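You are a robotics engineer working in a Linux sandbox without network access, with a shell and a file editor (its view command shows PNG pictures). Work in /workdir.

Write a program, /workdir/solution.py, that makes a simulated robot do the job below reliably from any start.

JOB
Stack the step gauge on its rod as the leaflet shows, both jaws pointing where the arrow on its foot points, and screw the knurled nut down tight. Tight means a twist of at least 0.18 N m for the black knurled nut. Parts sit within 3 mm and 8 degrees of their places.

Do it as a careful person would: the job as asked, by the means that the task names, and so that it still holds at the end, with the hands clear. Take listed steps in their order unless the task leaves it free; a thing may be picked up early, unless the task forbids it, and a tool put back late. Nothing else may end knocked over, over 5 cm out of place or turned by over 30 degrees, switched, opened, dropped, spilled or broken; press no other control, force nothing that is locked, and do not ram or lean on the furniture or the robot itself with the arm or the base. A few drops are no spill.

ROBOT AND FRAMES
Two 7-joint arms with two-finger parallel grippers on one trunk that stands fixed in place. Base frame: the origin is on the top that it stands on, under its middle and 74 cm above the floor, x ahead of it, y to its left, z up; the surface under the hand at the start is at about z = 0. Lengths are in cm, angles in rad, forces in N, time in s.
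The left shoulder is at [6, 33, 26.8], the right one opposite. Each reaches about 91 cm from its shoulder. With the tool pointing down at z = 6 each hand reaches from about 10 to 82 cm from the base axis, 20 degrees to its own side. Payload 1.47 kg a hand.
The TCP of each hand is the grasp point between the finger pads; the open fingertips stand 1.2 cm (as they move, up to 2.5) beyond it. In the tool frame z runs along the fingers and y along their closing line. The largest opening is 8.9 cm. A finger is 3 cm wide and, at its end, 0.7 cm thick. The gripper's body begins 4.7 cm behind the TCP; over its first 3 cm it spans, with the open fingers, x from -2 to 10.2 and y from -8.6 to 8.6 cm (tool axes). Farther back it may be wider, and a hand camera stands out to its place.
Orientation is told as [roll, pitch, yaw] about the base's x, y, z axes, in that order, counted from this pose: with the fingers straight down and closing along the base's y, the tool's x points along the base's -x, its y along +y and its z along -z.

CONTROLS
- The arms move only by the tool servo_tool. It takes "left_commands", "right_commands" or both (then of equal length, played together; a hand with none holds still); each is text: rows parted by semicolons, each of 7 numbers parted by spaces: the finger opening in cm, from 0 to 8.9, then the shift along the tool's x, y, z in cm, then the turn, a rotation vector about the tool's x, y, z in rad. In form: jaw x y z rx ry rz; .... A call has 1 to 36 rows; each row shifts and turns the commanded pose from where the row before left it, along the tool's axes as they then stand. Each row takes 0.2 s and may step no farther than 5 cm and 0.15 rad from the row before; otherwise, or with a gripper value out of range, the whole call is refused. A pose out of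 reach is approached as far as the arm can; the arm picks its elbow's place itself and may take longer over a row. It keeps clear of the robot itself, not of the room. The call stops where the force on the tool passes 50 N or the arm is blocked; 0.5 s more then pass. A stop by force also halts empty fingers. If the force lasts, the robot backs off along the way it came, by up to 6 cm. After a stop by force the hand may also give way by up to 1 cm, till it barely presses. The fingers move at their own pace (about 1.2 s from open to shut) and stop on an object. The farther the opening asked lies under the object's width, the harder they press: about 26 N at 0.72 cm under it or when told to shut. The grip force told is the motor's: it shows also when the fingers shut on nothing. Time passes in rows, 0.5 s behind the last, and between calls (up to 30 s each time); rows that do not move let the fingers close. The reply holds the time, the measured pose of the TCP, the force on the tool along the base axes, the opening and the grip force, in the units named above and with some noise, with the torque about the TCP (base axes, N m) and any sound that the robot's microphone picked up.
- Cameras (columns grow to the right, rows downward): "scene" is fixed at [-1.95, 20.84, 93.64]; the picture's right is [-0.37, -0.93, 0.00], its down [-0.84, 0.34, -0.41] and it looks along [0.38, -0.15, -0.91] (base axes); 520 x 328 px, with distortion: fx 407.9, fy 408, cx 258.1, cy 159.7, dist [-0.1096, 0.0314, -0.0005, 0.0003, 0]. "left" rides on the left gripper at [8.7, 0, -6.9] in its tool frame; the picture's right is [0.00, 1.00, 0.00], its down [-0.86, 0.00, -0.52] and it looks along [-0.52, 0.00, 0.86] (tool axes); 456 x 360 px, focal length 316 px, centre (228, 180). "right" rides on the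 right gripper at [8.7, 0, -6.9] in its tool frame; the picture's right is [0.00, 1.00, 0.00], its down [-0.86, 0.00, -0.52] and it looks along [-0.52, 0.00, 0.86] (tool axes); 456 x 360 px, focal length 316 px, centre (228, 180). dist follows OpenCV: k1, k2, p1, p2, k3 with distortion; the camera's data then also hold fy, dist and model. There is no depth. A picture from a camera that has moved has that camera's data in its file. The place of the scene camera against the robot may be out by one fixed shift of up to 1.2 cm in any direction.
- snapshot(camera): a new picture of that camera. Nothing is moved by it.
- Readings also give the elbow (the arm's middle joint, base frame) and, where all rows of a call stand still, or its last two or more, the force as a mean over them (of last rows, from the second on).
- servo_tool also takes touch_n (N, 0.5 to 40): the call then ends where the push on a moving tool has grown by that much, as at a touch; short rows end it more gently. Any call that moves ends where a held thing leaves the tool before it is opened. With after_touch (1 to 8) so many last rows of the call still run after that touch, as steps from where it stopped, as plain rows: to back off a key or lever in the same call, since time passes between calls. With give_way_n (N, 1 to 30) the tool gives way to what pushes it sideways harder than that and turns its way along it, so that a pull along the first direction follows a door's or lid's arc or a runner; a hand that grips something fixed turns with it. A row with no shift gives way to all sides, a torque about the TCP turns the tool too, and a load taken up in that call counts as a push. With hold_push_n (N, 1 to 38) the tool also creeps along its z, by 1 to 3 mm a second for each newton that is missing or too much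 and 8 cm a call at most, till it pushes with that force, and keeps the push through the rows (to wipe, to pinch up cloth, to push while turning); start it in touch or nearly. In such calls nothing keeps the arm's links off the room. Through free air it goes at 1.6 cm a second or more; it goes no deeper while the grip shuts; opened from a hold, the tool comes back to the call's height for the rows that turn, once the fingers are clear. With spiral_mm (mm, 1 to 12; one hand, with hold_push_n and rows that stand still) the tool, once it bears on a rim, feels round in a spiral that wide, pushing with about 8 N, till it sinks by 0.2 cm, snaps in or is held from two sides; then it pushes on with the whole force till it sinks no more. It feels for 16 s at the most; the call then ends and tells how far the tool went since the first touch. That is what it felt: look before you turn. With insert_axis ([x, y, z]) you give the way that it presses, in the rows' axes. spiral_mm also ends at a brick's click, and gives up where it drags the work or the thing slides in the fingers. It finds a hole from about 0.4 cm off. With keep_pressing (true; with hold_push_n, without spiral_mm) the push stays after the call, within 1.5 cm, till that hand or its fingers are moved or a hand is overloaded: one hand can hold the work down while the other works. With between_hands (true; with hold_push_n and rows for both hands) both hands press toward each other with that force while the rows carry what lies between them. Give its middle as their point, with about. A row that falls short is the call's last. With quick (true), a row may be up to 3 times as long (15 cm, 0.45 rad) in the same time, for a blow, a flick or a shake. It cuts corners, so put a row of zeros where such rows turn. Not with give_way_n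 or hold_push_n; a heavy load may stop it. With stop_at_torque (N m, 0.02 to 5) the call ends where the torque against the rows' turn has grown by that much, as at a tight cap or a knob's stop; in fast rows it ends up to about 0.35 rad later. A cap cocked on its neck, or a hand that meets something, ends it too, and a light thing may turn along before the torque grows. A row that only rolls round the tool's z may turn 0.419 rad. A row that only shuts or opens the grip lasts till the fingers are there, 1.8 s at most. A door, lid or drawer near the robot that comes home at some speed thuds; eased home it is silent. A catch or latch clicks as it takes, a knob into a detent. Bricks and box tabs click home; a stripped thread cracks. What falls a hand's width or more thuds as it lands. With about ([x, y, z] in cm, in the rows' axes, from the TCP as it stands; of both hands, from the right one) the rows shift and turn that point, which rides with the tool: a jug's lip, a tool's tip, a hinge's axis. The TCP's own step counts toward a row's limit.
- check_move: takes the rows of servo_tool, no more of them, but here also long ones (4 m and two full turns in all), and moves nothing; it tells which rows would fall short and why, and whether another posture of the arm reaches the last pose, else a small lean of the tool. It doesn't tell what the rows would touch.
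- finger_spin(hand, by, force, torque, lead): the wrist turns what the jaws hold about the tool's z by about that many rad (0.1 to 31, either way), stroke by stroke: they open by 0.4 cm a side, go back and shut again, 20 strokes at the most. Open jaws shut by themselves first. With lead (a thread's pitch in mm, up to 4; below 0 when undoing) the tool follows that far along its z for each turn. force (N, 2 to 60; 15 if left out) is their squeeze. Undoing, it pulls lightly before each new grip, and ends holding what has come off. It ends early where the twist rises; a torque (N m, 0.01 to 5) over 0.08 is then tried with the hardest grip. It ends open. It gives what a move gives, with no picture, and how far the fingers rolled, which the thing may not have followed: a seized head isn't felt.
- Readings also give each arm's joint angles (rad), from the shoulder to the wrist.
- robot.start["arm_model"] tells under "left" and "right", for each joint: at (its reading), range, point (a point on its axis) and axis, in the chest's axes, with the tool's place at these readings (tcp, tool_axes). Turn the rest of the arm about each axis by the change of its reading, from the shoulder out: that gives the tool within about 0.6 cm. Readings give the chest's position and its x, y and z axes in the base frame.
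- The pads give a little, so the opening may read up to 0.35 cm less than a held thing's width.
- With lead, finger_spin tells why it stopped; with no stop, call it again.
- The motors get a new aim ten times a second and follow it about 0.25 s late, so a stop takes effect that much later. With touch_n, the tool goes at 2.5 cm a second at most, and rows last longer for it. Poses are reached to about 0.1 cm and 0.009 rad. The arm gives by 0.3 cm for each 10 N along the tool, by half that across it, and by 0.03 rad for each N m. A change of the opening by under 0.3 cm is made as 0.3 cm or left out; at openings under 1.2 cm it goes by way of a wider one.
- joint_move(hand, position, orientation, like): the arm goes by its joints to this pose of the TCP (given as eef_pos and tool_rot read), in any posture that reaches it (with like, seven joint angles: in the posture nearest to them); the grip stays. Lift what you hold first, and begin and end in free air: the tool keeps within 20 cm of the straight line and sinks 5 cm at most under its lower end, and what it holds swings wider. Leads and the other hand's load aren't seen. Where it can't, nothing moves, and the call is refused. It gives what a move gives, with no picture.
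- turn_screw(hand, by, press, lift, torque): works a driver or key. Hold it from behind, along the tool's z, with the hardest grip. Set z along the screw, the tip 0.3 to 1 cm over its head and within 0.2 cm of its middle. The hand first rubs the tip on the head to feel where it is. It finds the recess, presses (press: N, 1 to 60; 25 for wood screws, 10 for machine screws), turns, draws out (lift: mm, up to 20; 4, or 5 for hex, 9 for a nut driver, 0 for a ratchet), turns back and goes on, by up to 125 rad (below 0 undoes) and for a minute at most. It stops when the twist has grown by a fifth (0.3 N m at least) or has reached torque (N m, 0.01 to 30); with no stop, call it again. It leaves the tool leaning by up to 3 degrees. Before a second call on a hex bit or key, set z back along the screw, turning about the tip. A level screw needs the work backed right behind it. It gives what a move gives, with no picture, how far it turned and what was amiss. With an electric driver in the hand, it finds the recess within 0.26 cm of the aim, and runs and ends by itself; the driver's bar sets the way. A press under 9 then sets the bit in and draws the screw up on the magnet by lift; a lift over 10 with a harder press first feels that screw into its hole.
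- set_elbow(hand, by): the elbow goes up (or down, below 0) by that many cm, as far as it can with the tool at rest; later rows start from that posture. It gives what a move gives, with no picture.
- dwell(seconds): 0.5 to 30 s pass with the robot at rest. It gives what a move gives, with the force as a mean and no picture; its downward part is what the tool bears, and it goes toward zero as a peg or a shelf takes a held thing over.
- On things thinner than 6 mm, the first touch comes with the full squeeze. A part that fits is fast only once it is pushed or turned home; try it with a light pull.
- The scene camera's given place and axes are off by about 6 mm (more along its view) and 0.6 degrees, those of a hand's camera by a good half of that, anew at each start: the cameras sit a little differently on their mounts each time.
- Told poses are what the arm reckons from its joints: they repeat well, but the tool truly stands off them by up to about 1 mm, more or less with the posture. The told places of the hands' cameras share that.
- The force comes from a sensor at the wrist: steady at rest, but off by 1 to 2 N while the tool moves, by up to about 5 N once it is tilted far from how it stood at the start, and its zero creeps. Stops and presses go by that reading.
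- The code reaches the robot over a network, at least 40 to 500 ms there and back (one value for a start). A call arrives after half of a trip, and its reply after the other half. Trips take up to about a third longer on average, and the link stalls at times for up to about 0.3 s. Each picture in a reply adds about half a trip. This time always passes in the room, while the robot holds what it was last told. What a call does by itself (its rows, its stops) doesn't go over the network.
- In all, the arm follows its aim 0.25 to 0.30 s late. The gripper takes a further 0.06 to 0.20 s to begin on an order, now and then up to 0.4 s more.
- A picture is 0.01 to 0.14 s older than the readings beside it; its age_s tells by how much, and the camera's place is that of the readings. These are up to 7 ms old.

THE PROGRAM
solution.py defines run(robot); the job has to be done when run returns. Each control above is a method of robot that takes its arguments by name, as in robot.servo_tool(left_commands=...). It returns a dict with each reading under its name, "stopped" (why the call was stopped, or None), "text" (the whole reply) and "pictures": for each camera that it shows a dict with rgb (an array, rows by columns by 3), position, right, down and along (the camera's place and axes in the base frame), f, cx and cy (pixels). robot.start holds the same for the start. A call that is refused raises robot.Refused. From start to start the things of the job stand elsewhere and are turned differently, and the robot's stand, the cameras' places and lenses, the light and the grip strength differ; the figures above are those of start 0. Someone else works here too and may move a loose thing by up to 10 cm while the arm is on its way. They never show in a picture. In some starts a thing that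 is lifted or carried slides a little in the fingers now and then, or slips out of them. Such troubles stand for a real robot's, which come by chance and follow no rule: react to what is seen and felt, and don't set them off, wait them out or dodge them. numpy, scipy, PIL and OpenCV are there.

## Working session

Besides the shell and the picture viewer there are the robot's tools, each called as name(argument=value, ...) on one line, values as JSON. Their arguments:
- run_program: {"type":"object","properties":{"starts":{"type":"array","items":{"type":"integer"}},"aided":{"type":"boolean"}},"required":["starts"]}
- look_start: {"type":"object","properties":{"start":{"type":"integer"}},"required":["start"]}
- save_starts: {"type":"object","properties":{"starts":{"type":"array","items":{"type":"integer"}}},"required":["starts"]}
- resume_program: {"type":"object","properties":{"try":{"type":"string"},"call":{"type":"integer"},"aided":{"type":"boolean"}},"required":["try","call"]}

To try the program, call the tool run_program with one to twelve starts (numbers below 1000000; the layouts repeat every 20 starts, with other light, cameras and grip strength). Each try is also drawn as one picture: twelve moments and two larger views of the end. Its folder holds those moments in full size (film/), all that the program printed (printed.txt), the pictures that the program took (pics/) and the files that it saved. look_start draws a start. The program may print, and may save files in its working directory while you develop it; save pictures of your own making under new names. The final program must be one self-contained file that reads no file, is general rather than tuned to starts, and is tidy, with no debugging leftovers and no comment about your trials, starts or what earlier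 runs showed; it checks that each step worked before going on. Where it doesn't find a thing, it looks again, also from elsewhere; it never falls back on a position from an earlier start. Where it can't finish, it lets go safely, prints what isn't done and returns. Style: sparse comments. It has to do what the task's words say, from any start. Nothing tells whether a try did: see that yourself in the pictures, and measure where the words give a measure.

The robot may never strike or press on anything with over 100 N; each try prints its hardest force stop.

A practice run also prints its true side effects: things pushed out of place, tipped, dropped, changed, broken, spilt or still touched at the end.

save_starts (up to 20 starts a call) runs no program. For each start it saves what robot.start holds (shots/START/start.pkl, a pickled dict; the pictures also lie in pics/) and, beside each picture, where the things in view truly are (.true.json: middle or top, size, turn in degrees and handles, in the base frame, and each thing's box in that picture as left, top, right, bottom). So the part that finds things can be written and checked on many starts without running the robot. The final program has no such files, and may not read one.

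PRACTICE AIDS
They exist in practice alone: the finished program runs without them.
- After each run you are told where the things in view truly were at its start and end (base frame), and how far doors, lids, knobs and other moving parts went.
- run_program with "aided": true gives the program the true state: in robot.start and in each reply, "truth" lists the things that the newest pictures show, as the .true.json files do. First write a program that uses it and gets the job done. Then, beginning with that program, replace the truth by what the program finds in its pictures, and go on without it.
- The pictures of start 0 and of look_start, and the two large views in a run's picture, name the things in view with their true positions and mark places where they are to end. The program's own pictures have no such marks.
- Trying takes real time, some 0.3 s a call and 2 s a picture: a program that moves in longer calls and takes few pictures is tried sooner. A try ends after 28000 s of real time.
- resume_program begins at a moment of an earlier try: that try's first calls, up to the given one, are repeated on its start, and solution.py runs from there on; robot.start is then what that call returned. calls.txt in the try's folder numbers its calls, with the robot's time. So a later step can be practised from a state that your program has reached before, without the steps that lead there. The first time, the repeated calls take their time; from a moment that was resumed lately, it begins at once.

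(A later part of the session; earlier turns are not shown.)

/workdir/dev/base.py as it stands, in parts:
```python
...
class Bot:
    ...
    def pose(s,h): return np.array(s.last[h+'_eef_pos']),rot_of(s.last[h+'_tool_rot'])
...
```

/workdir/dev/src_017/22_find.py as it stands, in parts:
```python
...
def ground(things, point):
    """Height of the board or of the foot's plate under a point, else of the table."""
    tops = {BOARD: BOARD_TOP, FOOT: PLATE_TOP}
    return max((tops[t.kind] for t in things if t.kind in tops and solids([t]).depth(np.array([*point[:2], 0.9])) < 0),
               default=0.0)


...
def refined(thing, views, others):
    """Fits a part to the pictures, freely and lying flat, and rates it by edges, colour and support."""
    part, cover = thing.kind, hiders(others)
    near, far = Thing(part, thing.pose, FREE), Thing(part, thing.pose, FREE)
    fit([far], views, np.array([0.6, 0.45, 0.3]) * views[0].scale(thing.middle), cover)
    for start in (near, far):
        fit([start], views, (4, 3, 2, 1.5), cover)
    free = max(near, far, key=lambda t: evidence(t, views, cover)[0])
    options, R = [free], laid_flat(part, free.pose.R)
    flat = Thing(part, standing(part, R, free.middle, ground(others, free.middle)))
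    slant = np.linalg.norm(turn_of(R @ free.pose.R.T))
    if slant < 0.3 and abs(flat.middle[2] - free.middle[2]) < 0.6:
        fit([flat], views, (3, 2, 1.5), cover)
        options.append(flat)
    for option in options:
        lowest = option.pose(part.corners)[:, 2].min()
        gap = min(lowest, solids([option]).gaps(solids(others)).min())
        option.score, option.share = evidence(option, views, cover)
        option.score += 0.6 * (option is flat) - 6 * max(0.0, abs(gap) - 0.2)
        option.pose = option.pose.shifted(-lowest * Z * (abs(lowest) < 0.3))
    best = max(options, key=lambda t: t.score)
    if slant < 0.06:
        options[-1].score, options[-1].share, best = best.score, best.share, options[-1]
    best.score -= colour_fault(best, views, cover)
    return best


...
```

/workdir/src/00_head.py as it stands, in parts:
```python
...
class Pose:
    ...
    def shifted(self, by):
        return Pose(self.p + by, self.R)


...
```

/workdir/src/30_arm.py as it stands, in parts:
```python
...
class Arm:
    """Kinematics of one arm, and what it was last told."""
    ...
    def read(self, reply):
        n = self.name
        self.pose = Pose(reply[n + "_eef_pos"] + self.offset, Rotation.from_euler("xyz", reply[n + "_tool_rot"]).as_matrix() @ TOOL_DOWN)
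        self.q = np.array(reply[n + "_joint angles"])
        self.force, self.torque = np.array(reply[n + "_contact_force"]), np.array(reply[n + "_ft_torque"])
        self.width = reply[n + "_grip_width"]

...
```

```bash
cd /workdir; sed -n 301,560p src/50_job.py; cat dev/spy.py
```

```text
            if clearance(hand_boxes(arm.span, RELEASE), tool_at(spare).p, tool_at(0).R, rig.obstacles())[0] < -0.1:
                raise Trouble(f"the {part.name} has slid in the fingers")
            rig.slide(arm, tool_at(tip + height), 0.5, touch_n=4)
        probe = Probe(rig, arm, tool_at, 3.2 if part is JAW else 4.5)
        with contextlib.suppress(Slipped):
            probe.find_bore(tip)
            probe.run_down()
            _log('seated %.2f' % probe.reached, probe.shift); _probe(rig, arm, scene)  #D
            if abs(probe.reached) > 0.5:
                raise Trouble(f"the {part.name} stops {probe.reached:.1f} cm off its seat")
        arm.held or _log('NOTE slipped at the rod')  #D
        above = tool_at(tip + ROD_RISE)
        self.release(arm, above)
        if not scene.sits(index, [rig.picture(arm)], above=stop):
            _log('NOTE regrip')  #D
            self.close_on(arm, tool_at(0), arm.span, part.name)
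            self.release(arm, above)
        scene.stacked += 1
        self.open_wide(arm)

    def drag(self, thing, target, shift):
        """Draws a part along with the shut fingertips on its top."""
        rig, arm = self.rig, target.arm
        rig.grip(arm, 0)
        rig.travel(arm, target.tool.shifted(target.rise), target.q)
        if rig.slide(arm, target.tool.shifted(0.6 * Z), 0.5, touch_n=4):
            rig.slide(arm, target.tool.shifted(-0.8 * Z), 0.07, touch_n=3)
        rig.slide(arm, arm.aim.shifted(shift), 0.3, hold_push_n=5, insert_axis=(-arm.aim.R[2]).tolist())
        rig.slide(arm, arm.aim.shifted(target.rise))
        self.open_wide(arm)
        thing.pose = thing.pose.shifted(shift)

    def planner(self, part, lies, but=None):
        return Planner(self.rig, part, self.scene.things(but), self.scene.seat(self.scene.stacked), lies)

    def fetch(self, part, lies, offered):
        """Picks the part up and returns the arm; where no hand can take it as it lies, draws it into the open."""
        thing = self.scene.locate(part)
        views = self.scene.inspect(thing)
        planner = self.planner(part, lies, thing)
        for grip, target in itertools.islice(planner.picks(thing, offered), 8):
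            with contextlib.suppress(Unreachable):
                _log('pick', part.name, target.arm.name, 'lean %.0f' % np.degrees(pitch(target.tool.R)), grip.p, grip.width, grip.span)  #D
                self.pick(thing, views, grip, target)
                return target.arm
        offered.clear()
        for target, shift in itertools.islice(planner.drags(thing), 6):
            with contextlib.suppress(Unreachable):
                _log('drag', target.arm.name, 'lean %.0f' % np.degrees(pitch(target.tool.R)), thing.middle, shift)  #D
                return self.drag(thing, target, shift)
        raise Trouble(f"no grip on the {part.name} was found")

    def carry(self, arm, lies, may_mount):
        self.scene.see_held(arm)
        for target in itertools.islice(self.planner(arm.held, lies).places(arm, may_mount), 12):
            with contextlib.suppress(Unreachable):
                _log('place', target.mounts, 'lean %.0f' % np.degrees(pitch(target.tool.R)), target.tool.p)  #D
                self.rig.travel(arm, target.tool.shifted(target.rise), target.q)
                return target
        raise Trouble(f"no place for the {arm.held.name} was found")

    def back_off(self):
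        """Lifts a hand that is down at the rod or at the table, and opens a hand that has lost its part."""
        foot = self.scene.foot
        for arm in self.rig.arms:
            height = ROD_TOP + 7 if foot and np.linalg.norm((arm.pose.p - foot.pose.p)[:2]) < 5 else 10
            if arm.pose.p[2] < height:
                self.rig.slide(arm, Pose([*arm.aim.p[:2], height], arm.aim.R), 0.5)
            if not arm.holding:
                arm.held = None
                self.open_wide(arm)

    def add(self, part):
        """Brings the next part onto the rod, by way of a free place where it has to be turned or gripped anew."""
        lies, offered, misfits, troubles = [], set(), 0, []
        for _ in range(14):
            try:
                if self.scene.stale:
                    self.scene.survey()
                arm = next((a for a in self.rig.arms if a.held), None) or self.fetch(part, lies, offered)
                if arm is None:
                    continue
                target = self.carry(arm, lies, misfits < 2)
                if target.mounts:
                    misfits += 1
                    return self.mount(arm, target.tool)
                self.lay(arm, target.tool)
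                lies, misfits = lies + [round(self.scene.loose[-1].tilt / (np.pi / 2))], 0
                offered.clear()
            except Trouble as trouble:
                _log('TROUBLE', trouble)  #D
                self.back_off()
                troubles.append(str(trouble))
                if isinstance(trouble, Lost) or troubles.count(str(trouble)) > 4:
                    raise
                empty = not any(a.held for a in self.rig.arms)
                self.scene.stale |= empty or isinstance(trouble, Missing)
                if empty:
                    lies, misfits = [], 0
        raise Trouble(f"the {part.name} could not be brought onto the rod")

    def over_nut(self, width):
        """Brings an open hand upright over the nut, with room for its wrist to roll both ways."""
        top = self.scene.seat(len(STACK) - 1).p + (fingertip(width) - 0.5) * Z
        options = []
        for arm, yaw in itertools.product(self.rig.arms, np.arange(12) * np.pi / 6):
            tool = Pose(top, turn(Z * yaw) @ TOOL_DOWN)
            q = self.rig.posture(arm, tool, hand_boxes(width, 1.5), 5 * Z, 2.0)
            if q is not None:
                room = self.rig.elbow_room(arm, q, hand_boxes(width), self.rig.obstacles(), self.rig.rest(self.rig.other(arm))[1])
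                options.append((abs(q[6] + 1.2) + 0.05 * np.linalg.norm(top - arm.points[0]) - 0.3 * room, arm, tool, q))
        for _, arm, tool, q in sorted(options, key=lambda option: option[0]):
            try:
                self.rig.grip(arm, width + 1.2)
                self.rig.travel(arm, tool.shifted(5 * Z), q)
                self.scene.see_foot(self.rig.picture(arm))
                return arm, Pose([*self.scene.foot.pose.p[:2], top[2]], tool.R)
            except Unreachable:
                continue
        raise Trouble("no hand gets over the nut")

    def screw(self):
        """Turns the nut down till it takes the torque, setting the hand true again after each call."""
        rig, width = self.rig, 2 * NUT.outline[0, 0]
        arm, tool = self.over_nut(width)
        self.close_on(arm, tool, width, NUT.name)
        for _ in range(12):
            rig.grip(arm, width + 1.2)
            rig.slide(arm, Pose(tool.p, turn(Z * (heading(arm.pose.R[:, 1]) - np.pi / 2)) @ TOOL_DOWN))
            stopped = rig.call("finger_spin", hand=arm.name, by=7.5, force=15, torque=TIGHT, lead=1.0)["stopped"]
            arm.aim = arm.pose
            if stopped:
                break
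        rig.grip(arm, width + 1.2)
        rig.slide(arm, arm.aim.shifted(6 * Z))
        self.open_wide(arm)
        if "torque asked" not in (stopped or ""):
            raise Trouble(f"the nut is not tight: {stopped or 'it keeps turning'}")

    def tighten(self):
        for tries_left in (2, 1, 0):
            try:
                if self.scene.stale:
                    self.scene.survey()
                return self.screw()
            except Trouble as trouble:
                _log('TROUBLE', trouble)  #D
                self.back_off()
                self.scene.stale |= isinstance(trouble, Missing)
                if not tries_left:
                    raise

    def check(self):
        views = self.scene.foot_pictures(self.scene.arms_for(self.scene.foot.pose.p)[0])
        fit([self.scene.foot], views, (6, 4, 3, 2), hiders(self.scene.stack()))
        doubtful = [part.name for i, part in enumerate(STACK) if not self.scene.sits(i, views, ways_of([X, Y, Z], [Z]))]
        if doubtful:
            raise Trouble("not seen to sit right: " + ", ".join(doubtful))

    def leave(self):
        """Sets down what a hand still holds and takes both hands away."""
        self.back_off()
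        for arm in sorted(self.rig.arms, key=lambda arm: not arm.held):
            with contextlib.suppress(Trouble):
                if arm.held:
                    self.lay(arm, self.carry(arm, [], False).tool)
            with contextlib.suppress(Trouble):
                if arm.held:
                    self.lay(arm, arm.aim)
            with contextlib.suppress(Trouble):
                self.rig.park(arm)


class Probe:
    """Feels the held part down the rod. Heights count from where it should stop; tool_at gives the tool's pose for them."""

    def __init__(self, rig, arm, tool_at, push):
        self.rig, self.arm, self.tool_at, self.push = rig, arm, tool_at, push
        self.shift, self.zero = np.zeros(3), rig.press(arm, arm.aim)

    @property
    def reached(self):
        return self.arm.pose.p[2] - self.tool_at(0).p[2]

    def force_at(self, height):
        force = self.rig.press(self.arm, self.tool_at(height).shifted(self.shift)) - self.zero
        self.arm.feel_held()
        return force

    def feel_down(self, height, lowest, patience=5):
        """Sinks in small steps, giving way sideways; tells whether it got to lowest or was borne before."""
        level, stalled = np.inf, 0
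        for _ in range(60):
            force = self.force_at(height)
            _log('  feel %.2f %.2f' % (height, self.reached), force, self.shift)  #D
            side, loaded = force * [1, 1, 0], force[2] > 1.6
            level, stalled = (level, stalled + 1) if loaded and self.reached > level - 0.05 else (self.reached, 0)
            if self.reached < lowest or stalled >= patience or self.reached > height + 0.7:
                break
            if np.linalg.norm(side) > 0.5:
                self.shift = self.shift + side / 70 + 0.02 * unit(side) * loaded
            height -= np.clip((self.push - force[2]) / 33, -0.1, 0.14)
        return self.reached < lowest

    def find_bore(self, tip):
        ahead = turn(Z * (heading(self.arm.aim.R[:, 1]) + np.pi / 2))
        height = tip + 0.4
        for offset in SEARCH:
            self.force_at(height)
            self.shift = ahead @ offset
            _log('search', offset)  #D
            if self.feel_down(height, max(tip - 1.0, 0.5)):
                return
            height = max(height - 0.1, self.reached + 0.2)
        raise Trouble(f"the bore of the {self.arm.held.name} was not found")

    def run_down(self):
        while self.reached > 0.7:
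            height = max(0.5, self.reached - 2.5)
            free = self.rig.slide(self.arm, self.tool_at(height).shifted(self.shift), 0.4, touch_n=2 * self.push)
            _log('down %.1f' % height, free, self.arm.force - self.zero, self.shift)  #D
            self.shift = self.shift + (self.arm.force - self.zero) * [1, 1, 0] / 70
            if not free and not self.feel_down(self.reached, self.reached - 0.6):
                return
        self.feel_down(self.reached - 0.1, -0.6, 2)


def run(robot):
    robot = Spy(robot)  #D
    job = Job(robot)
    try:
        for arm in job.rig.arms:
            job.rig.slide(arm, Pose([34, arm.pose.p[1], 38], arm.pose.R), 3)
        for part in STACK:
            job.add(part)
        job.tighten()
        job.check()
    except (Trouble, robot.Refused) as trouble:
        left = [part.name for part in STACK[job.scene.stacked:]]
        print("Not done:", trouble, *(["- still to be stacked:", ", ".join(left)] if left else []))
        _log('NOTE', trouble)  #D
    job.leave()
    _log('END', job.scene.stacked, _tm.process_time())  #D
import pickle as _pk, time as _tm, builtins as _bi, traceback as _tb
_logf=open('log.txt','w',buffering=1)
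def _log(*a): _bi.print(*a,file=_logf)
np.set_printoptions(precision=2,suppress=True,linewidth=220,legacy='1.25')
_S={}
class Spy:
    def __init__(s,r): s.r=r; s.n=0; s.Refused=r.Refused; s.start=r.start; s.last=r.start; s.truth=r.start.get('truth'); _S['spy']=s
    def __getattr__(s,name):
        f=getattr(s.r,name)
        def g(**k):
            h=k.get('hand') or k.get('camera') or ('left' if 'left_commands' in k else 'right' if 'right_commands' in k else _S.get('h','right')); _S['h']=h
            try: r=f(**k)
            except s.r.Refused as e:
                _log('  REFUSED',name,h,e,{a:np.round(b,3).tolist() for a,b in k.items() if a in('position','like')},'from',s.last[h+'_joint angles']); raise
            s.n+=1
            if name=='snapshot': _log('  #%d snapshot %s'%(s.n,h))
            elif 'time_s' in r:
                s.last=r
                _log('  #%d %.0fs %s %s'%(s.n,r['time_s'],name[:5],h[0]),r[h+'_eef_pos'],r[h+'_tool_rot'],'F',r[h+'_contact_force'],'T',r[h+'_ft_torque'],'w',r[h+'_grip_width'],r[h+'_grasp_force'],r['stopped'] or '',
                     {a:b for a,b in r.items() if not a.startswith(('left_','right_','chest','left joints','right joints')) and a not in('time_s','stopped','text','pictures','truth')} or '',
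                     ('dq %.2f'%np.abs(np.array(k['like'])-r[h+'_joint angles']).max()) if 'like' in k else '')
            if r.get('truth'):
                names={t['name'] for t in r['truth']}
                s.truth=[t for t in (s.truth or []) if t['name'] not in names or ('jaw' in t['name'] and sum('jaw' in u['name'] for u in r['truth'])<2 and all(np.linalg.norm(np.subtract(t['centre'],u['centre']))>.05 for u in r['truth']))]+r['truth']
            return r
        return g
def _truth(kind,p):
    w={'30':'tall','20':'white','15':'short','10':'carbide'}.get(kind.name[:2],kind.name)
    c=[t for t in (_S['spy'].truth or []) if w in t['name']]
    return min(c,key=lambda t:np.linalg.norm(p-t['centre'])) if c else None
def _cmp(tag,t,*more,frame=np.eye(3)):
    p=t.pose([0,0,7.3]) if t.kind is FOOT else t.middle
    g=_truth(t.kind,p)
    if g is None: return _log(tag,t.kind.name[:7],p,'t%.0f'%np.degrees(t.tilt) if t.kind is not FOOT else '','score %.1f %.2f'%(t.score,t.share),*more)
    _log(tag,t.kind.name[:7],'err',(p-g['centre'])@frame,('t%.1f/%.1f'%(np.degrees(t.tilt),g['tilt'])) if t.kind is not FOOT else 'yaw %.2f t%.1f'%((np.degrees(heading(t.pose.R[:,0]))-g['yaw']+180)%360-180,g['tilt']),'score %.1f %.2f'%(t.score,t.share),*more)
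_vi=View.__init__
_vf=open('views.pkl','wb')
def _vi2(s,p,a):
    _vi(s,p,a); j=_S['job']
    _pk.dump(dict(n=_S['spy'].n,tool=(a.pose.p,a.pose.R),q=[b.q for b in j.rig.arms],width=a.width,lens=a.lens,held=a.held and a.held.name,span=a.span,grasp=a.grasp and (a.grasp.p,a.grasp.R),done=j.stacked,truth=_S['spy'].truth,things=[(t.kind.name,t.pose.p,t.pose.R) for t in j.things()]),_vf); _vf.flush()
_ji=Scene.__init__
def _ji2(s,r): _S['job']=s; _ji(s,r)
Scene.__init__=_ji2
View.__init__=_vi2
def _probe(rig,arm,job):
    _S['spy'].truth and rig.picture(arm)
    g=_truth(arm.held,arm.pose.p); f=_truth(FOOT,arm.pose.p)
    if g: _log('probe F',arm.force,'T',arm.torque,'part-foot',np.subtract(g['centre'],f['centre'])-[0,0,-7.3]-job.foot.pose.R@(arm.held.middle),'tilt',g['tilt'],'foot',f['centre'],f['yaw'],f['tilt'])
def _world(job):
    st={k:v for k,v in _S['spy'].start.items() if k not in('pictures',)}
    if not _S.get('w'): _pk.dump(dict(start=st,things=[(t.kind.name,t.pose.p,t.pose.R) for t in job.things()]),open('world.pkl','wb'))
    _S['w']=1
```

```bash
cd /workdir; cat dev/t_held.sh; cat dev/t_held.py; cat dev/data.py; cat dev/rp.py; cat dev/h2.sh; cat dev/harness.py
```

```text
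export OMP_NUM_THREADS=1 OPENBLAS_NUM_THREADS=1
R=($(ls -d runs/${RUNS:-017}* | xargs -n1 basename)); n=${#R[@]}
TAG=a python3 dev/t_held.py ${R[@]:0:$((n/2))} & TAG=b python3 dev/t_held.py ${R[@]:$((n/2))}; wait; python3 dev/t_held2.py $1
# replay of see_held against the truth: t_held.py RUN...
exec(open('/workdir/dev/rp.py').read())
import collections
_cmp=lambda *a,**k:None
EV=[]
def _log(*a): EV.append(a)
def truth_of(v,part,p):
    w={'30':'tall','20':'white','15':'short','10':'carbide'}.get(part.name[:2],part.name)
    c=[t for t in (v.truth or []) if w in t['name']]
    return min(c,key=lambda t:np.linalg.norm(p-t['centre'])) if c else None
rows=[]
for name in sys.argv[1:]:
  r=Run(name); grasp=None; sc=Scene.__new__(Scene); sc.rig=R_(); seq=0; keep={}
  for n in r.ns:
    m=r.meta[n]
    if not m['held']: grasp=None; continue
    if not re.search(r'#%d snapshot \w+\n(held|taken|DBG)'%n,r.log): continue
    v=r.view(n); a=v.arm; resting=grasp is None or np.abs(m['grasp'][0]-0).sum()<0 
    if not resting: a.grasp=grasp
    else: seq=n
    a.feel_held=lambda:None; W=r.world(n); sc.things=lambda but=None:W; sc.rig.picture=lambda arm:v; del EV[:]
    old=v.tool@a.grasp
    if resting:
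        flat=np.linalg.norm(turn_of(laid_flat(a.held,old.R)@old.R.T))<.015
        a.grasp=between_pads(a.held,a.grasp,a.span); sc.see_taken(a,flat); EV.append(('DBG','n%d'%len(a.looks.edges)))
    else: sc.see_held(a)
    grasp=a.grasp
    t=Thing(a.held,v.tool@grasp); g=truth_of(v,a.held,t.middle)
    if not g: continue
    gt=g['tilt'] if a.held.hub else min(g['tilt'],180-g['tilt'])
    e=(t.middle-g['centre'])@v.tool.R; et=np.degrees(t.tilt)-gt; o=Thing(a.held,old); e0=(o.middle-g['centre'])@v.tool.R; et0=np.degrees(o.tilt)-gt
    rows.append(dict(run=name,n=n,seq=seq,part=a.held.name,rest=resting,e=e,et=et,e0=e0,et0=et0,slid=('SLID',) in EV,ev=[x for x in EV if x[0]=='DBG']))
pickle.dump(rows,open('/tmp/held_%s.pkl'%os.environ.get('TAG','0'),'wb'))
exec(open('/workdir/dev/load.py').read())
class A: pass
def load(f):
    d=pickle.load(open(f,'rb')); arms={h:A() for h in HANDS}
    for h,a in arms.items(): a.lens=np.zeros(6); a.lens_weight=LENS_WEIGHT; a.name=h; a.held=None
    V=[]
    for v in d['views']:
        a=arms[v['hand']]; a.pose=Pose(*v['tool']); a.width=v['width']; w=View(v['pic'],a); w.tag=v['tag']; w.raw=v['pic']['rgb']; V.append(w)
    return d['truth'],V,list(arms.values())
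def draw(view,things,cover=Boxes(),sc=2,crop=None,r=30):
    im=cv2.resize(view.raw[:,:,::-1],None,fx=sc,fy=sc,interpolation=cv2.INTER_CUBIC)
    for t in things:
        for u in view.visible(t,cover)[1]: cv2.circle(im,tuple(np.round((u+.5)*sc-.5).astype(int)),1,(0,0,255),-1)
    if crop is not None:
        u=(view.project(crop)+.5)*sc; im=cv2.getRectSubPix(im,(2*r*sc,2*r*sc),(float(u[0]),float(u[1])))
    return im[::-1,::-1].copy()
FILES=sorted(glob.glob('/workdir/runs/00[56]*/data.pkl'))
FIX=pickle.load(open('/workdir/dev/fix.pkl','rb')) if glob.glob('/workdir/dev/fix.pkl') else {}
def scene(f):
    T,V,arms=load(f)
    for a,l in zip(arms,FIX[f]['lens']): a.lens=l
    K={k.name:k for k in (FOOT,BOARD,LEAFLET)}
    return T,V,[Thing(K[n],Pose(p,R)) for n,p,R in FIX[f]['things']]
def kind_of(t):
    for w,k in (('tall',TALL),('white',WHITE),('short',SHORT),('carbide',CARBIDE),('jaw',JAW),('collar',COLLAR),('nut',NUT)):
        if w in t['name']: return k
exec(open('/workdir/dev/data.py').read())
import json,os
KN={k.name:k for k in (FOOT,BOARD,LEAFLET,BENCH,*STACK)}
class Run:
    def __init__(s,name):
        s.d=glob.glob('/workdir/runs/'+name+'*')[0]; s.log=open(s.d+'/log.txt').read()
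        s.ns=[int(m) for m in re.findall(r'#(\d+) snapshot',s.log)]
        s.fs=[f for f in sorted(glob.glob(s.d+'/pics/*.png'),key=lambda f:int(f.split('/')[-1].split('_')[0])) if not f.split('/')[-1].startswith('000')]
        w=pickle.load(open(s.d+'/world.pkl','rb')) if os.path.exists(s.d+'/world.pkl') else dict(things=[],start=None)
        s.start=w['start']; s.things=[Thing(KN[n],Pose(p,R)) for n,p,R in w['things']]; s.meta={}
        if os.path.exists(s.d+'/views.pkl'):
            f=open(s.d+'/views.pkl','rb')
            try:
                while 1: m=pickle.load(f); s.meta[m['n']]=m
            except EOFError: pass
        s.arms={h:A() for h in HANDS}
        for h,a in s.arms.items(): a.name=h; a.lens=np.zeros(6); a.lens_weight=LENS_WEIGHT
    def world(s,n): return [Thing(KN[k],Pose(p,R)) for k,p,R in s.meta[n]['things']]
    def view(s,n):
        f=s.fs[s.ns.index(n)]; j=json.load(open(f[:-3]+'json')); j['rgb']=cv2.imread(f)[...,::-1].copy()
        a=s.arms['left' if 'left' in f.split('/')[-1] else 'right']; m=s.meta.get(n)
        if m:
            a.pose=Pose(*m['tool']); a.width=m['width']; a.lens=m['lens']; a.held=m['held'] and KN[m['held']]; a.span=m['span']; a.grasp=m['grasp'] and Pose(*m['grasp'])
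        else:
            a.pose=Pose(j['position'],np.array([j[k] for k in ('right','down','along')]).T)@Pose(CAMERA_AT,CAMERA_AXES).inverse(); a.width=8.87; a.held=None
        v=View(j,a); v.raw=j['rgb']; v.n=n
        v.truth=json.load(open(f[:-3]+'true.json'))['things'] if os.path.exists(f[:-3]+'true.json') else m and m['truth']
        return v
class R_:
    class Refused(Exception): pass
def sim(run,n):
    """a Job at snapshot n whose moves are only computed"""
    r=R_(); r.start=run.start; job=Job(r); sc=job.scene; rig=job.rig; m=run.meta[n]; W=run.world(n)
    sc.fixtures=W[:5]; sc.foot=W[0]; sc.stacked=m['done']; sc.loose=W[5+m['done']:]; sc.stale=False
    for a,q in zip(rig.arms,m['q']): a.q=q; a.pose=a.aim=a.forward(q)[0]
    def jump(arm,goal,q): arm.pose=arm.aim=goal; arm.q=q; rig.parked.discard(arm)
    rig.jump=jump; rig.picture=lambda a:1
    return job,sc,rig
def last_snap(run,n): return max(k for k in run.meta if k<=n)
def _log(*a): pass
_cmp=lambda *a,**k:None
#!/bin/bash
# h2.sh MODE from to
export OMP_NUM_THREADS=1 OPENBLAS_NUM_THREADS=1
python3 dev/harness.py $1 $(seq $2 2 $3) > /tmp/h0 2>&1 &
python3 dev/harness.py $1 $(seq $(($2+1)) 2 $3) > /tmp/h1 2>&1; wait; cat /tmp/h0 /tmp/h1 | sort -k2 -n -s
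# harness.py MODE seeds... : planning only; MODE = given | drop | mix
exec(open('/workdir/dev/load.py').read())
import collections
KN={k.name:k for k in (FOOT,BOARD,LEAFLET,BENCH,*STACK)}
WORLDS=pickle.load(open('/workdir/dev/worlds.pkl','rb')); KEYS=sorted(WORLDS)
LOG=[]
def _log(*a): LOG.append(a)
_cmp=lambda *a,**k:None; _world=_probe=lambda *a:None
class Refused(Exception): pass
class R_: Refused=Refused
def copy(t): return Thing(t.kind,Pose(t.pose.p,t.pose.R))
def make(mode,seed):
    rng=np.random.default_rng(seed); w=WORLDS[KEYS[seed%len(KEYS)]]
    T=[Thing(KN[k],Pose(p,R)) for k,p,R in w['things']]; fix=T[:4]+[Thing(BENCH,Pose(T[3].pose(9.65*Y)))]; parts=T[4:]
    if mode!='given':
        for _ in range(50):
            f=Thing(FOOT,Pose(fix[0].pose.p+rng.normal(0,1.5,3)*[1,1,0],turn(Z*rng.uniform(0,7))))
            if solids([f]).gaps(solids(fix[1:])+BASES).min()>.5: fix[0]=f; break
        old,parts=parts,[]
        for t in old:
            for _ in range(999):
                part=t.kind; R=laid_flat(part,Rotation.random(random_state=rng).as_matrix()) if rng.random()<.5 else turn(Z*rng.uniform(0,7))
                if part is JAW and abs(R[2,0])>.5: continue
                b=fix[1+rng.integers(2)]; p=b.pose(rng.uniform(-6,6,3)*[1,1,0])
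                if mode=='drop' and rng.random()<.6:
                    a=rng.uniform(0,7); p=p+rng.uniform(5,10 if rng.random()<.7 else 20)*np.array([np.cos(a),np.sin(a),0])
                n=Thing(part,standing(part,R,p,ground(fix,p)))
                if solids([n]).gaps(solids([u for u in fix if u.kind is not BOARD]+parts)+BASES).min()>1.0 and solids([n]).gaps(solids(fix[1:3])).min()>-.01 and p[0]>10: parts.append(n); break
    return w['start'],fix,parts
class V_:
    def __init__(s,arm): s.arm=arm; s.tool=arm.pose; s.eye=arm.pose@Pose(CAMERA_AT,CAMERA_AXES)
def setup(start,fix,parts,stat):
    g=globals(); r=R_(); r.start=dict(start,pictures=collections.defaultdict(int))
    g['View']=lambda p,a:V_(a); g['camera_offset']=lambda v:(np.zeros(6),LENS_WEIGHT)
    job=Job(r); sc,rig=job.scene,job.rig
    for a in rig.arms: a.pose=a.aim=a.forward(a.q)[0]
    def jump(arm,goal,q):
        d=np.linalg.norm(goal.p-arm.pose.p); stat['way']+=d; stat['jumps']+=1; stat['carry']+=d*bool(arm.held)
        arm.pose=arm.aim=goal; arm.q=q; rig.parked.discard(arm)
    def slide(arm,goal,step=1.5,**o):
        rig.parked.discard(arm); q=arm.q; a=arm.aim
        if 'touch_n' in o and arm.held:
            low=(goal@arm.grasp)(arm.held.corners)[:,2].min()-ground(fix,(goal@arm.grasp).p)
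            if low<0: goal=goal.shifted(-low*Z)
        for s in np.linspace(0,1,2+int(np.linalg.norm(goal.p-a.p)/4))[1:]:
            q=arm.inverse(Pose(a.p+s*(goal.p-a.p),a.R@turn(s*turn_of(a.R.T@goal.R))),q,margin=0)
            if q is None: _log('TROUBLE','short %s %s %s'%(sys._getframe(1).f_code.co_name,arm.q.round(1).tolist(),goal.p-a.p)); return False
        arm.q=q; arm.pose=arm.aim=goal; arm.width=arm.opening if not arm.held else arm.span; return True
    rig.jump,rig.slide,rig.picture=jump,slide,V_
    def call(control,**k): return dict(stopped='torque asked')
    rig.call=call
    def close_on(arm,tool,width,name):
        if not slide(arm,tool): raise Missing('short')
        arm.opening=width-SQUEEZE; arm.width=width
    job.close_on=close_on
    rel=job.release
    def release(arm,above):
        if arm.held and np.linalg.norm((arm.pose.p-fix[0].pose.p)[:2])>5: parts.append(copy(sc.loose[-1]))
        rel(arm,above); arm.width=arm.opening
    job.release=release
    pk=job.pick
    def pick(thing,*a):
        pk(thing,*a); parts.remove(min(parts,key=lambda t:np.linalg.norm(t.pose.p-thing.pose.p)))
    job.pick=pick
    dr=job.drag
    def drag(thing,target,shift):
        t=min(parts,key=lambda t:np.linalg.norm(t.pose.p-thing.pose.p)); dr(thing,target,shift); t.pose=t.pose.shifted(shift)
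    job.drag=drag
    def rated(t): t=copy(t); t.score,t.share=30,.9; return t
    g['find_fixture']=lambda kind,*a:rated([t for t in fix if t.kind is kind][0])
    g['find_boards']=lambda *a:[rated(t) for t in fix[1:3]]
    g['settled']=g['refined']=lambda t,*a:rated(t)
    g['fit']=lambda *a,**k:None; g['evidence']=lambda *a:(30,.9)
    g['find_parts']=lambda *a:[rated(t) for t in parts]
    def read_spot(spot,kinds,views,*a):
        stat['one view']+=len(views)<2
        return {k:Thing(k,Pose()) for k in kinds}
    g['read_spot']=read_spot
    sc.see_held=sc.see_taken=lambda arm,flat=False:V_(arm); sc.see_foot=lambda v:None; sc.sits=lambda *a,**k:True
    class P_:
        def __init__(s,rig,arm,tool_at,push): s.a=arm; s.t=tool_at; s.reached=0; s.shift=0
        def find_bore(s,tip): pass
        def run_down(s): slide(s.a,s.t(0))
    g['Probe']=P_
    fo=rig.follow
    def follow(*a):
        t0=time.process_time()
        try: fo(*a)
        except Unreachable: stat['unreach']+=1; _log('unreach',a[0].name,a[0].q,a[2]); raise
        finally: stat['t follow']+=time.process_time()-t0
    rig.follow=follow
    return job
def trial(mode,seed):
    del LOG[:]; stat=collections.Counter(); start,fix,parts=make(mode,seed); job=setup(start,fix,parts,stat); t0=time.process_time(); end='ok'
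    lk=Rig.look
    def look(*a,**k):
        v=lk(job.rig,*a,**k); stat['no look']+=v is None; return v
    job.rig.look=look
    ba=job.back_off
    def back_off():
        stat['troubles']+=1
        if stat['troubles']>1: raise RuntimeError('stuck')
        ba()
    job.back_off=back_off
    try:
        for arm in job.rig.arms: job.rig.slide(arm,Pose([34,arm.pose.p[1],38],arm.pose.R),3)
        for part in STACK: job.add(part)
        job.tighten(); job.check()
        for a in job.rig.arms: job.rig.park(a)
    except (Trouble,RuntimeError) as e: end='FAIL %s %s'%(e,[(t.pose.p.round(1),int(np.degrees(t.tilt))) for t in parts if job.scene.stacked<8 and t.kind is STACK[job.scene.stacked]])
    out=[]
    for a in LOG:
        t={'pick':lambda:'|%s%s%s'%(a[1][:3].strip(),a[2][0].upper(),a[3][5:]),'place':lambda:'M' if a[1] else 'L'+a[2][5:],'TROUBLE':lambda:'![%s]'%str(a[1])[:90],'unreach':lambda:'U','drag':lambda:'DRAG%s%s'%(a[1][0],a[2][5:])}.get(a[0],lambda:None)()
        if t: out.append(t)
    s=' '.join(out).replace(' M','.')
    print(mode,seed,'%.0fs'%(time.process_time()-t0),{k:int(v) for k,v in stat.items() if int(v)},s[:330],end,flush=True)
    return job
if __name__=='__main__' and sys.argv[0].endswith('harness.py'):
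    for s in sys.argv[2:]: trial(sys.argv[1],int(s))
```

```bash
cd /workdir; python3 - <<'E'
p='src/22_find.py'; s=open(p).read()
s=s.replace("""        option.pose = option.pose.shifted(-lowest * Z * (abs(lowest) < 0.3))
    best = max(options, key=lambda t: t.score)
    if slant < 0.06:""","""        above = min(lowest, lowest - ground(others, option.middle), key=abs)
        option.pose = option.pose.shifted(-above * Z * (abs(above) < 0.3))
    best = max(options, key=lambda t: t.score)
    if slant < 0.1:""")
open(p,'w').write(s)
p='dev/data.py'; s=open(p).read()
s=s.replace("class A: pass","class A: regrasp=Arm.regrasp")
open(p,'w').write(s)
E
time bash dev/t_held.sh v 2>&1 | tail -50
```

```text
501 rms [0.11 0.06 0.06 0.58] slid 16 bad x 26 z 6 tilt 3
209 83 30 mm   S   was [ 0.03 -0.1 ] -4 now [ 0.05 -0.02] 0 still 0.40 moved 0.67 0.81
209 342 jaw     ! was [0.23 0.03] 0 now [0.23 0.03] 0 still 0.82
209 543 nut R   ! was [ 0.12 -0.03] 0 now [ 0.22 -0.04] 0 n349
209 571 nut     ! was [ 0.24 -0.06] 0 now [ 0.24 -0.06] 0 still 0.68 moved 0.55 0.74
210 248 10 mm   S   was [ 0.05 -0.09] -6 now [-0.02  0.02] -0 still 0.43 moved 0.73 0.89
210 322 jaw   S   was [ 0.06 -0.31] -4 now [0.04 0.04] 1 still 0.51 moved 0.81 0.87
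210 344 jaw   S   was [ 0.11 -0.04] -4 now [0.07 0.11] -0 still 0.52 moved 0.65 0.77
210 459 15 mm   S   was [-0.01 -0.24] -1 now [-0.03  0.05] 1 still 0.29 moved 0.58 0.83
210 579 nut R   ! was [ 0.14 -0.11] 0 now [ 0.46 -0.3 ] 0 n281
210 581 nut     ! was [ 0.41 -0.36] -0 now [ 0.41 -0.36] -0 still 0.62 moved 0.59 0.64
210 585 nut     ! was [ 0.36 -0.34] -0 now [ 0.36 -0.34] -0 still 0.57 moved 0.51 0.66
211 249 20 mm   S   was [ 0.02 -0.14] -6 now [ 0.04 -0.05] -0 still 0.49 moved 0.55 0.65
211 607 nut   S   was [ 0.06 -0.04] -2 now [0.02 0.06] -1 still 0.46 moved 0.52 0.68
212 389 colla R   ! was [ 0.1  -0.01] -0 now [ 0.26 -0.01] -0 n221
212 391 colla     ! was [ 0.21 -0.08] -0 now [ 0.21 -0.08] -0 still 0.70 moved 0.67 0.77
212 412 colla R   ! was [ 0.16 -0.01] 0 now [ 0.22 -0.01] 0 n218
212 418 colla   S   was [0.1  0.21] 0 now [0.01 0.04] 1 still 0.17 moved 0.70 0.83
214 58 30 mm   S   was [ 0.11 -0.21] -9 now [0.11 0.03] 1 still 0.22 moved 0.50 0.72
214 228 20 mm   S ! was [0.22 0.  ] 3 now [0.23 0.01] 0 still 0.51 moved 0.57 0.71
214 434 15 mm   S   was [-0.02 -0.09] -6 now [-0.08  0.12] 0 still 0.64 moved 0.73 0.78
215 60 30 mm     ! was [ 0.23 -0.08] 0 now [ 0.23 -0.08] 0 still 0.54 moved 0.57 0.82
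217 164 20 mm R   ! was [ 0.07 -0.05] -0 now [ 0.36 -0.22] -0 n228
217 166 20 mm     ! was [ 0.3  -0.23] -0 now [ 0.3  -0.23] -0 still 0.71 moved 0.71 0.81
217 170 20 mm     ! was [ 0.3  -0.17] 0 now [ 0.3  -0.17] 0 still 0.61 moved 0.61 0.77
217 196 20 mm     ! was [ 0.23 -0.05] -1 now [ 0.23 -0.05] -1 still 0.58 moved 0.61 0.77
217 200 20 mm   S   was [ 0.17 -0.06] 0 now [0.03 0.06] -1 still 0.57 moved 0.62 0.80
217 272 10 mm R   ! was [-0.07 -0.05] 0 now [ 0.2  -0.05] 0 n320
217 562 15 mm     ! was [ 0.21 -0.  ] 1 now [ 0.21 -0.  ] 1 still 0.69 moved 0.70 0.81
217 627 colla   S   was [0.08 0.14] -0 now [ 0.11 -0.08] 0 still 0.17 moved 0.60 0.82
217 835 nut   S   was [ 0.03 -0.42] 2 now [-0.05  0.01] -1 still 0.15 moved 0.55 0.74
218 307 10 mm     ! was [ 0.2  -0.06] 0 now [ 0.2  -0.06] 0 still 0.58 moved 0.58 0.74
227 127 jaw R   ! was [ 0.16 -0.04] 0 now [ 0.27 -0.04] 0 n395
227 129 jaw     ! was [ 0.32 -0.05] 1 now [ 0.32 -0.05] 1 still 0.56 moved 0.51 0.71
227 133 jaw     ! was [0.22 0.01] 0 now [0.22 0.01] 0 still 0.45 moved 0.40 0.63
227 135 jaw     ! was [0.23 0.05] 0 now [0.23 0.05] 0 still 0.45 moved 0.38 0.65
227 529 nut R   ! was [ 0.22 -0.02] 0 now [ 0.25 -0.02] 0 n404
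227 531 nut     ! was [ 0.21 -0.01] 0 now [ 0.21 -0.01] 0 still 0.55 moved 0.50 0.73
228 58 30 mm   S   was [-0.12 -0.17] -8 now [-0.07 -0.05] -0 still 0.34 moved 0.57 0.75
228 216 20 mm R   ! was [ 0.07 -0.  ] 0 now [ 0.23 -0.01] 0 n192
228 326 jaw     ! was [ 0.2  -0.24] -2 now [ 0.2  -0.24] -2 still 0.62 moved 0.67 0.90
228 350 jaw   S   was [ 0.03 -0.08] -4 now [ 0.11 -0.06] 0 still 0.46 moved 0.62 0.77
228 569 nut R   ! was [-0.11 -0.1 ] 3 now [ 0.03 -0.03] 3 n276
228 571 nut     ! was [ 0.07 -0.06] 3 now [ 0.07 -0.06] 3 still 0.69 moved 0.61 0.78
228 575 nut     ! was [0.04 0.  ] 3 now [0.04 0.  ] 3 still 0.70 moved 0.68 0.79
real	1m14.150s
user	2m24.792s
sys	0m0.561s
```

```bash
cd /workdir; cat dev/rng.sh; dev/rng.sh 017_start210 570 600 'zzz' 170; dev/rng.sh 017_start217 158 175 'zzz' 170; cat dev/ov_held.py; cat dev/t_held2.py
```

```text
#!/bin/bash
# rng.sh RUNPAT from to [grep -v pattern] [width]
awk -v a=$2 -v b=$3 '/^  #/{split($1,x,"#"); n=x[2]+0} n>=a&&n<=b' $(ls -d /workdir/runs/$1*)/log.txt | grep -v "${4:-XXXX}" | cut -c1-${5:-170}
  #570 snapshot right
  #571 822s joint r [24.93, -19.94, 12.92] [0.002, 0.019, 3.019] F [0.3, -0.3, -0.3] T [0.04, 0.03, -0.01] w 8.85 0.0   dq 0.06
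  #572 snapshot right
inspect nut err [ 0.08  0.07 -0.02] t90.0/90.0 score 5.2 0.65 2 {}
pick nut right lean -30 [0.29 1.72 0.47] 2.78 2.78
  #573 825s servo r [24.85, -19.98, 12.92] [0.002, 0.019, 3.019] F [0.3, -0.4, -0.4] T [0.05, 0.02, 0.01] w 3.53 0.1   
  #574 828s joint r [22.72, -20.24, 9.15] [0.0, -0.52, -1.922] F [-0.6, 2.3, 1.0] T [-0.24, -0.11, 0.11] w 3.53 0.1   dq 0.01
  #575 snapshot right
hover nut err [ 0.05  0.11 -0.02] t90.0/90.0 score 5.0 0.69 5.9 0.78 [0.01 0.12 0.  ]
  #576 829s servo r [22.7, -20.26, 9.15] [0.002, -0.52, -1.906] F [-0.6, 2.3, 0.8] T [-0.24, -0.1, 0.12] w 3.53 0.0   
  #577 832s servo r [22.66, -20.28, 3.09] [0.0, -0.524, -1.906] F [-0.7, 2.4, 1.2] T [-0.23, -0.13, 0.11] w 3.53 0.1   
  #578 834s servo r [22.65, -20.28, 3.1] [0.0, -0.524, -1.906] F [-0.6, 2.5, 1.3] T [-0.26, -0.11, 0.11] w 2.69 15.8   
  #579 snapshot right
held prior nut err [ 0.11 -0.02 -0.05] t90.0/90.0 score 0.0 0.00
held fit nut err [ 0.31 -0.07 -0.16] t90.0/90.0 score 4.7 0.74 rot 0.0
held fit nut err [ 0.16 -0.07 -0.03] t90.3/90.0 score 4.1 0.70 rot 0.3
unmoved 4.7
  #580 836s servo r [22.65, -20.28, 9.08] [0.0, -0.524, -1.906] F [-0.5, 2.6, 0.4] T [-0.27, -0.09, 0.1] w 2.69 15.9   
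  #581 snapshot right
held prior nut err [ 0.27 -0.02 -0.23] t90.0/90.0 score 0.0 0.00
held fit nut err [ 0.24 -0.02 -0.21] t90.0/90.0 score 6.4 0.62 rot 0.0
held fit nut err [ 0.24 -0.04 -0.23] t87.4/90.0 score 6.8 0.64 rot -2.6
unmoved 6.1
place False lean -30 [ 45.14 -32.24   3.13]
  #582 838s joint r [33.73, -12.49, 20.54] [0.002, -0.004, -2.241] F [0.2, -0.3, -1.2] T [0.04, 0.02, 0.01] w 2.69 16.8   dq 0.02
  #583 839s joint r [39.42, -24.53, 20.54] [0.0, -0.004, -2.627] F [0.3, -0.2, -1.0] T [0.01, 0.04, 0.02] w 2.69 15.8   dq 0.00
  #584 841s joint r [45.16, -32.14, 9.11] [-0.002, -0.525, -1.385] F [-0.1, 2.8, 0.1] T [-0.3, -0.01, -0.01] w 2.69 16.0   dq 0.01
  #585 snapshot right
held prior nut err [ 0.2   0.07 -0.23] t89.9/90.0 score 0.0 0.00
held fit nut err [ 0.23  0.08 -0.24] t89.9/90.0 score 7.7 0.68 rot 0.0
held fit nut err [ 0.12  0.03 -0.11] t88.6/90.0 score 8.6 0.72 rot -1.3
unmoved 7.9
  #586 844s servo r [45.13, -32.15, 4.17] [-0.002, -0.525, -1.379] F [0.0, 2.5, 0.0] T [-0.28, -0.01, -0.02] w 2.69 16.4   
  #587 848s servo r [45.09, -32.17, 3.12] [-0.002, -0.525, -1.379] F [0.2, 2.8, 0.4] T [-0.33, 0.01, -0.03] w 2.69 16.0 stopped in row 17 (right hand): the force on the t
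  #588 850s servo r [45.09, -32.17, 3.12] [-0.002, -0.525, -1.379] F [-0.2, 2.8, 0.5] T [-0.33, -0.02, -0.02] w 3.64 0.0   
  #589 852s servo r [45.13, -32.31, 9.14] [-0.002, -0.525, -1.379] F [-0.1, 2.6, 0.5] T [-0.31, -0.01, -0.02] w 3.64 0.0   
  #590 854s servo r [45.14, -32.32, 9.13] [-0.002, -0.525, -1.379] F [0.0, 2.7, 0.5] T [-0.31, 0.0, -0.04] w 8.88 0.0   
  #591 856s joint r [44.94, -31.52, 9.43] [0.001, 0.021, -2.318] F [0.2, -0.3, -0.3] T [0.04, 0.02, 0.01] w 8.88 0.1   dq 0.12
  #592 snapshot right
  #593 858s joint r [44.99, -31.5, 9.45] [0.0, 0.018, -0.745] F [0.1, -0.5, -0.4] T [0.07, 0.01, 0.01] w 8.88 0.1   dq 0.15
  #594 snapshot right
inspect nut err [-0.01  0.08 -0.02] t90.0/90.0 score 8.3 0.74 2 {}
pick nut right lean 60 [0.24 1.38 1.16] 2.78 2.78
  #595 861s servo r [44.99, -31.5, 9.44] [0.0, 0.018, -0.747] F [0.0, -0.5, -0.4] T [0.08, 0.0, 0.02] w 3.56 0.0   
  #596 862s joint r [40.24, -37.53, 20.55] [0.003, 0.002, -0.906] F [0.2, 0.4, 0.2] T [-0.05, 0.03, 0.0] w 3.56 0.0   dq 0.01
  #597 864s joint r [45.28, -32.82, 19.0] [-0.007, 1.042, -1.368] F [-1.3, -3.4, -0.5] T [0.32, -0.09, -0.26] w 3.56 0.2   dq 0.02
  #598 864s joint r [45.26, -32.77, 8.71] [-0.005, 1.054, -1.367] F [-1.6, -3.5, -0.5] T [0.32, -0.12, -0.29] w 3.56 0.2   dq 0.02
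  #599 snapshot right
hover nut err [ 0.    0.05 -0.02] t90.0/90.0 score 7.4 0.73 5.6 0.75 [ 0.01 -0.03  0.  ]
  #600 866s servo r [45.28, -32.8, 8.74] [-0.002, 1.051, -1.393] F [-1.4, -3.5, -0.5] T [0.33, -0.09, -0.25] w 3.56 0.2   
  #158 260s joint l [40.55, 32.17, 20.58] [0.003, 0.003, -2.822] F [-0.1, 0.3, 0.3] T [-0.04, 0.0, 0.0] w 3.15 0.1   dq 0.02
  #159 261s joint l [39.64, 29.25, 9.13] [-0.004, -0.524, -2.597] F [0.1, 0.1, 0.2] T [-0.01, 0.02, 0.02] w 3.15 0.1   dq 0.04
  #160 snapshot left
hover 20 mm c err [0.03 0.01 0.  ] t90.0/90.0 score 7.5 0.84 7.7 0.79 [0.12 0.09 0.  ]
  #161 262s servo l [39.59, 29.21, 9.16] [-0.002, -0.522, -2.599] F [0.0, 0.1, 0.0] T [-0.01, 0.02, 0.01] w 3.15 0.1   
  #162 266s servo l [39.59, 29.27, 3.11] [-0.002, -0.522, -2.599] F [0.1, 0.2, 0.4] T [-0.02, 0.0, 0.0] w 3.15 0.0   
  #163 268s servo l [39.57, 29.26, 3.11] [-0.002, -0.522, -2.599] F [0.0, 0.1, 0.5] T [-0.01, -0.01, 0.01] w 2.39 21.7   
  #164 snapshot left
held prior 20 mm c err [ 0.03 -0.02 -0.01] t89.9/90.0 score 0.0 0.00
held fit 20 mm c err [ 0.33 -0.04 -0.18] t89.9/90.0 score 8.1 0.83 rot 0.0
held fit 20 mm c err [ 0.21 -0.03 -0.07] t88.3/90.0 score 8.0 0.82 rot -1.8
unmoved 8.1
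  #165 270s servo l [39.61, 29.23, 9.11] [-0.002, -0.522, -2.599] F [0.0, 0.2, -0.6] T [-0.03, 0.01, 0.02] w 2.39 21.4   
  #166 snapshot left
held prior 20 mm c err [ 0.27 -0.02 -0.15] t89.9/90.0 score 0.0 0.00
held fit 20 mm c err [ 0.18 -0.03 -0.1 ] t89.9/90.0 score 8.5 0.85 rot 0.0
held fit 20 mm c err [ 0.25 -0.02 -0.17] t90.0/90.0 score 8.5 0.85 rot -0.1
unmoved 8.4
place False lean 50 [42.71 40.58  3.  ]
  #167 271s joint l [31.25, 37.84, 22.97] [0.0, -0.522, -2.599] F [0.1, 0.0, -0.5] T [0.01, 0.02, 0.0] w 2.39 21.3   dq 0.01
  #168 274s joint l [42.75, 40.52, 23.0] [-0.002, 0.875, -2.081] F [0.0, 0.2, -0.2] T [-0.09, 0.04, -0.02] w 2.39 21.4   dq 0.02
  #169 276s joint l [42.74, 40.53, 9.05] [0.0, 0.869, -2.075] F [0.5, 0.2, -0.1] T [-0.09, 0.09, 0.04] w 2.39 21.2   dq 0.02
  #170 snapshot left
held prior 20 mm c err [ 0.31 -0.   -0.2 ] t10.2/10.0 score 0.0 0.00
held fit 20 mm c err [ 0.32 -0.02 -0.19] t10.2/10.0 score 5.5 0.67 rot 0.0
held fit 20 mm c err [0.02 0.02 0.18] t9.5/10.0 score 9.1 0.89 rot 0.7
unmoved 6.1
  #171 279s servo l [42.71, 40.54, 3.98] [0.0, 0.869, -2.075] F [0.0, 0.1, -0.3] T [-0.07, 0.02, -0.01] w 2.39 21.3   
  #172 282s servo l [42.71, 40.54, 3.33] [0.0, 0.869, -2.077] F [0.2, -0.2, 1.0] T [-0.04, 0.01, -0.03] w 2.39 21.7 stopped in row 14 (left hand): the force on the tool c
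  #173 283s servo l [42.71, 40.54, 3.32] [0.0, 0.869, -2.077] F [0.1, 0.2, 0.6] T [-0.08, 0.04, -0.01] w 3.15 0.0   
  #174 285s servo l [42.69, 40.56, 9.33] [0.0, 0.869, -2.077] F [0.1, 0.0, 0.3] T [-0.04, 0.03, 0.0] w 3.15 0.0   
  #175 286s servo l [42.69, 40.59, 9.31] [0.0, 0.869, -2.075] F [0.0, 0.4, 0.1] T [-0.06, 0.01, -0.04] w 8.88 0.0   
exec(open('/workdir/dev/rp.py').read())
_cmp=lambda *a,**k:None
tiles=[]
for spec in sys.argv[1:]:
    name,n=spec.split(':'); n=int(n); r=Run(name if '_' in name else '017_start'+name); v=r.view(n); a=v.arm
    sc=Scene.__new__(Scene); sc.rig=R_(); a.feel_held=lambda:None; W=r.world(n); sc.things=lambda but=None:W; sc.rig.picture=lambda arm:v
    old=Thing(a.held,v.tool@a.grasp); v.held=Boxes()
    free=sc.fit_held(a.held,v,a.grasp,ways_of(v.tool.R.T,[v.tool.R[:,1]]))
    c=v.project(old.middle).astype(int); K=3; h=62
    x0,y0=np.clip(c-h,0,v.size-2*h); im=cv2.resize(v.raw[y0:y0+2*h,x0:x0+2*h],None,fx=K,fy=K,interpolation=cv2.INTER_CUBIC)[...,::-1].copy()
    for t,col in((old,(0,200,0)),(free,(0,0,255))):
        for u in v.visible(t,hiders(W))[1]: cv2.circle(im,tuple((((u-[x0,y0])+.5)*K).astype(int).tolist()),1,col,-1)
    cv2.putText(im,spec+' %.1f'%np.degrees(turn_of(free.pose.R@old.pose.R.T)@v.tool.R[:,1]),(4,14),0,.5,(255,0,0),1); tiles.append(im)
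while len(tiles)%4: tiles.append(tiles[0]*0)
cv2.imwrite('/workdir/v/a.png',np.vstack([np.hstack(tiles[i:i+4]) for i in range(0,len(tiles),4)]))
import pickle,sys,numpy as np
np.set_printoptions(precision=2,suppress=True,linewidth=200,legacy='1.25')
rows=pickle.load(open('/tmp/held_a.pkl','rb'))+pickle.load(open('/tmp/held_b.pkl','rb'))
E=np.array([[*r['e'],r['et']] for r in rows]); print(len(rows),'rms',np.sqrt((E**2).mean(0)),'slid',sum(r['slid'] for r in rows),'bad x',(abs(E[:,0])>.2).sum(),'z',(abs(E[:,2])>.22).sum(),'tilt',(abs(E[:,3])>2.5).sum())
if len(sys.argv)>1:
  for r in rows:
    bad=abs(r['e'][0])>.2 or abs(r['e'][2])>.22 or abs(r['et'])>2.5
    if r['slid'] or bad: print(r['run'][-3:],r['n'],r['part'][:5],'R' if r['rest'] else ' ','S' if r['slid'] else ' ','!' if bad else ' ','was',r['e0'][::2],'%.0f'%r['et0'],'now',r['e'][::2],'%.0f'%r['et'],*[y for x in r['ev'] for y in x[1:]])
```

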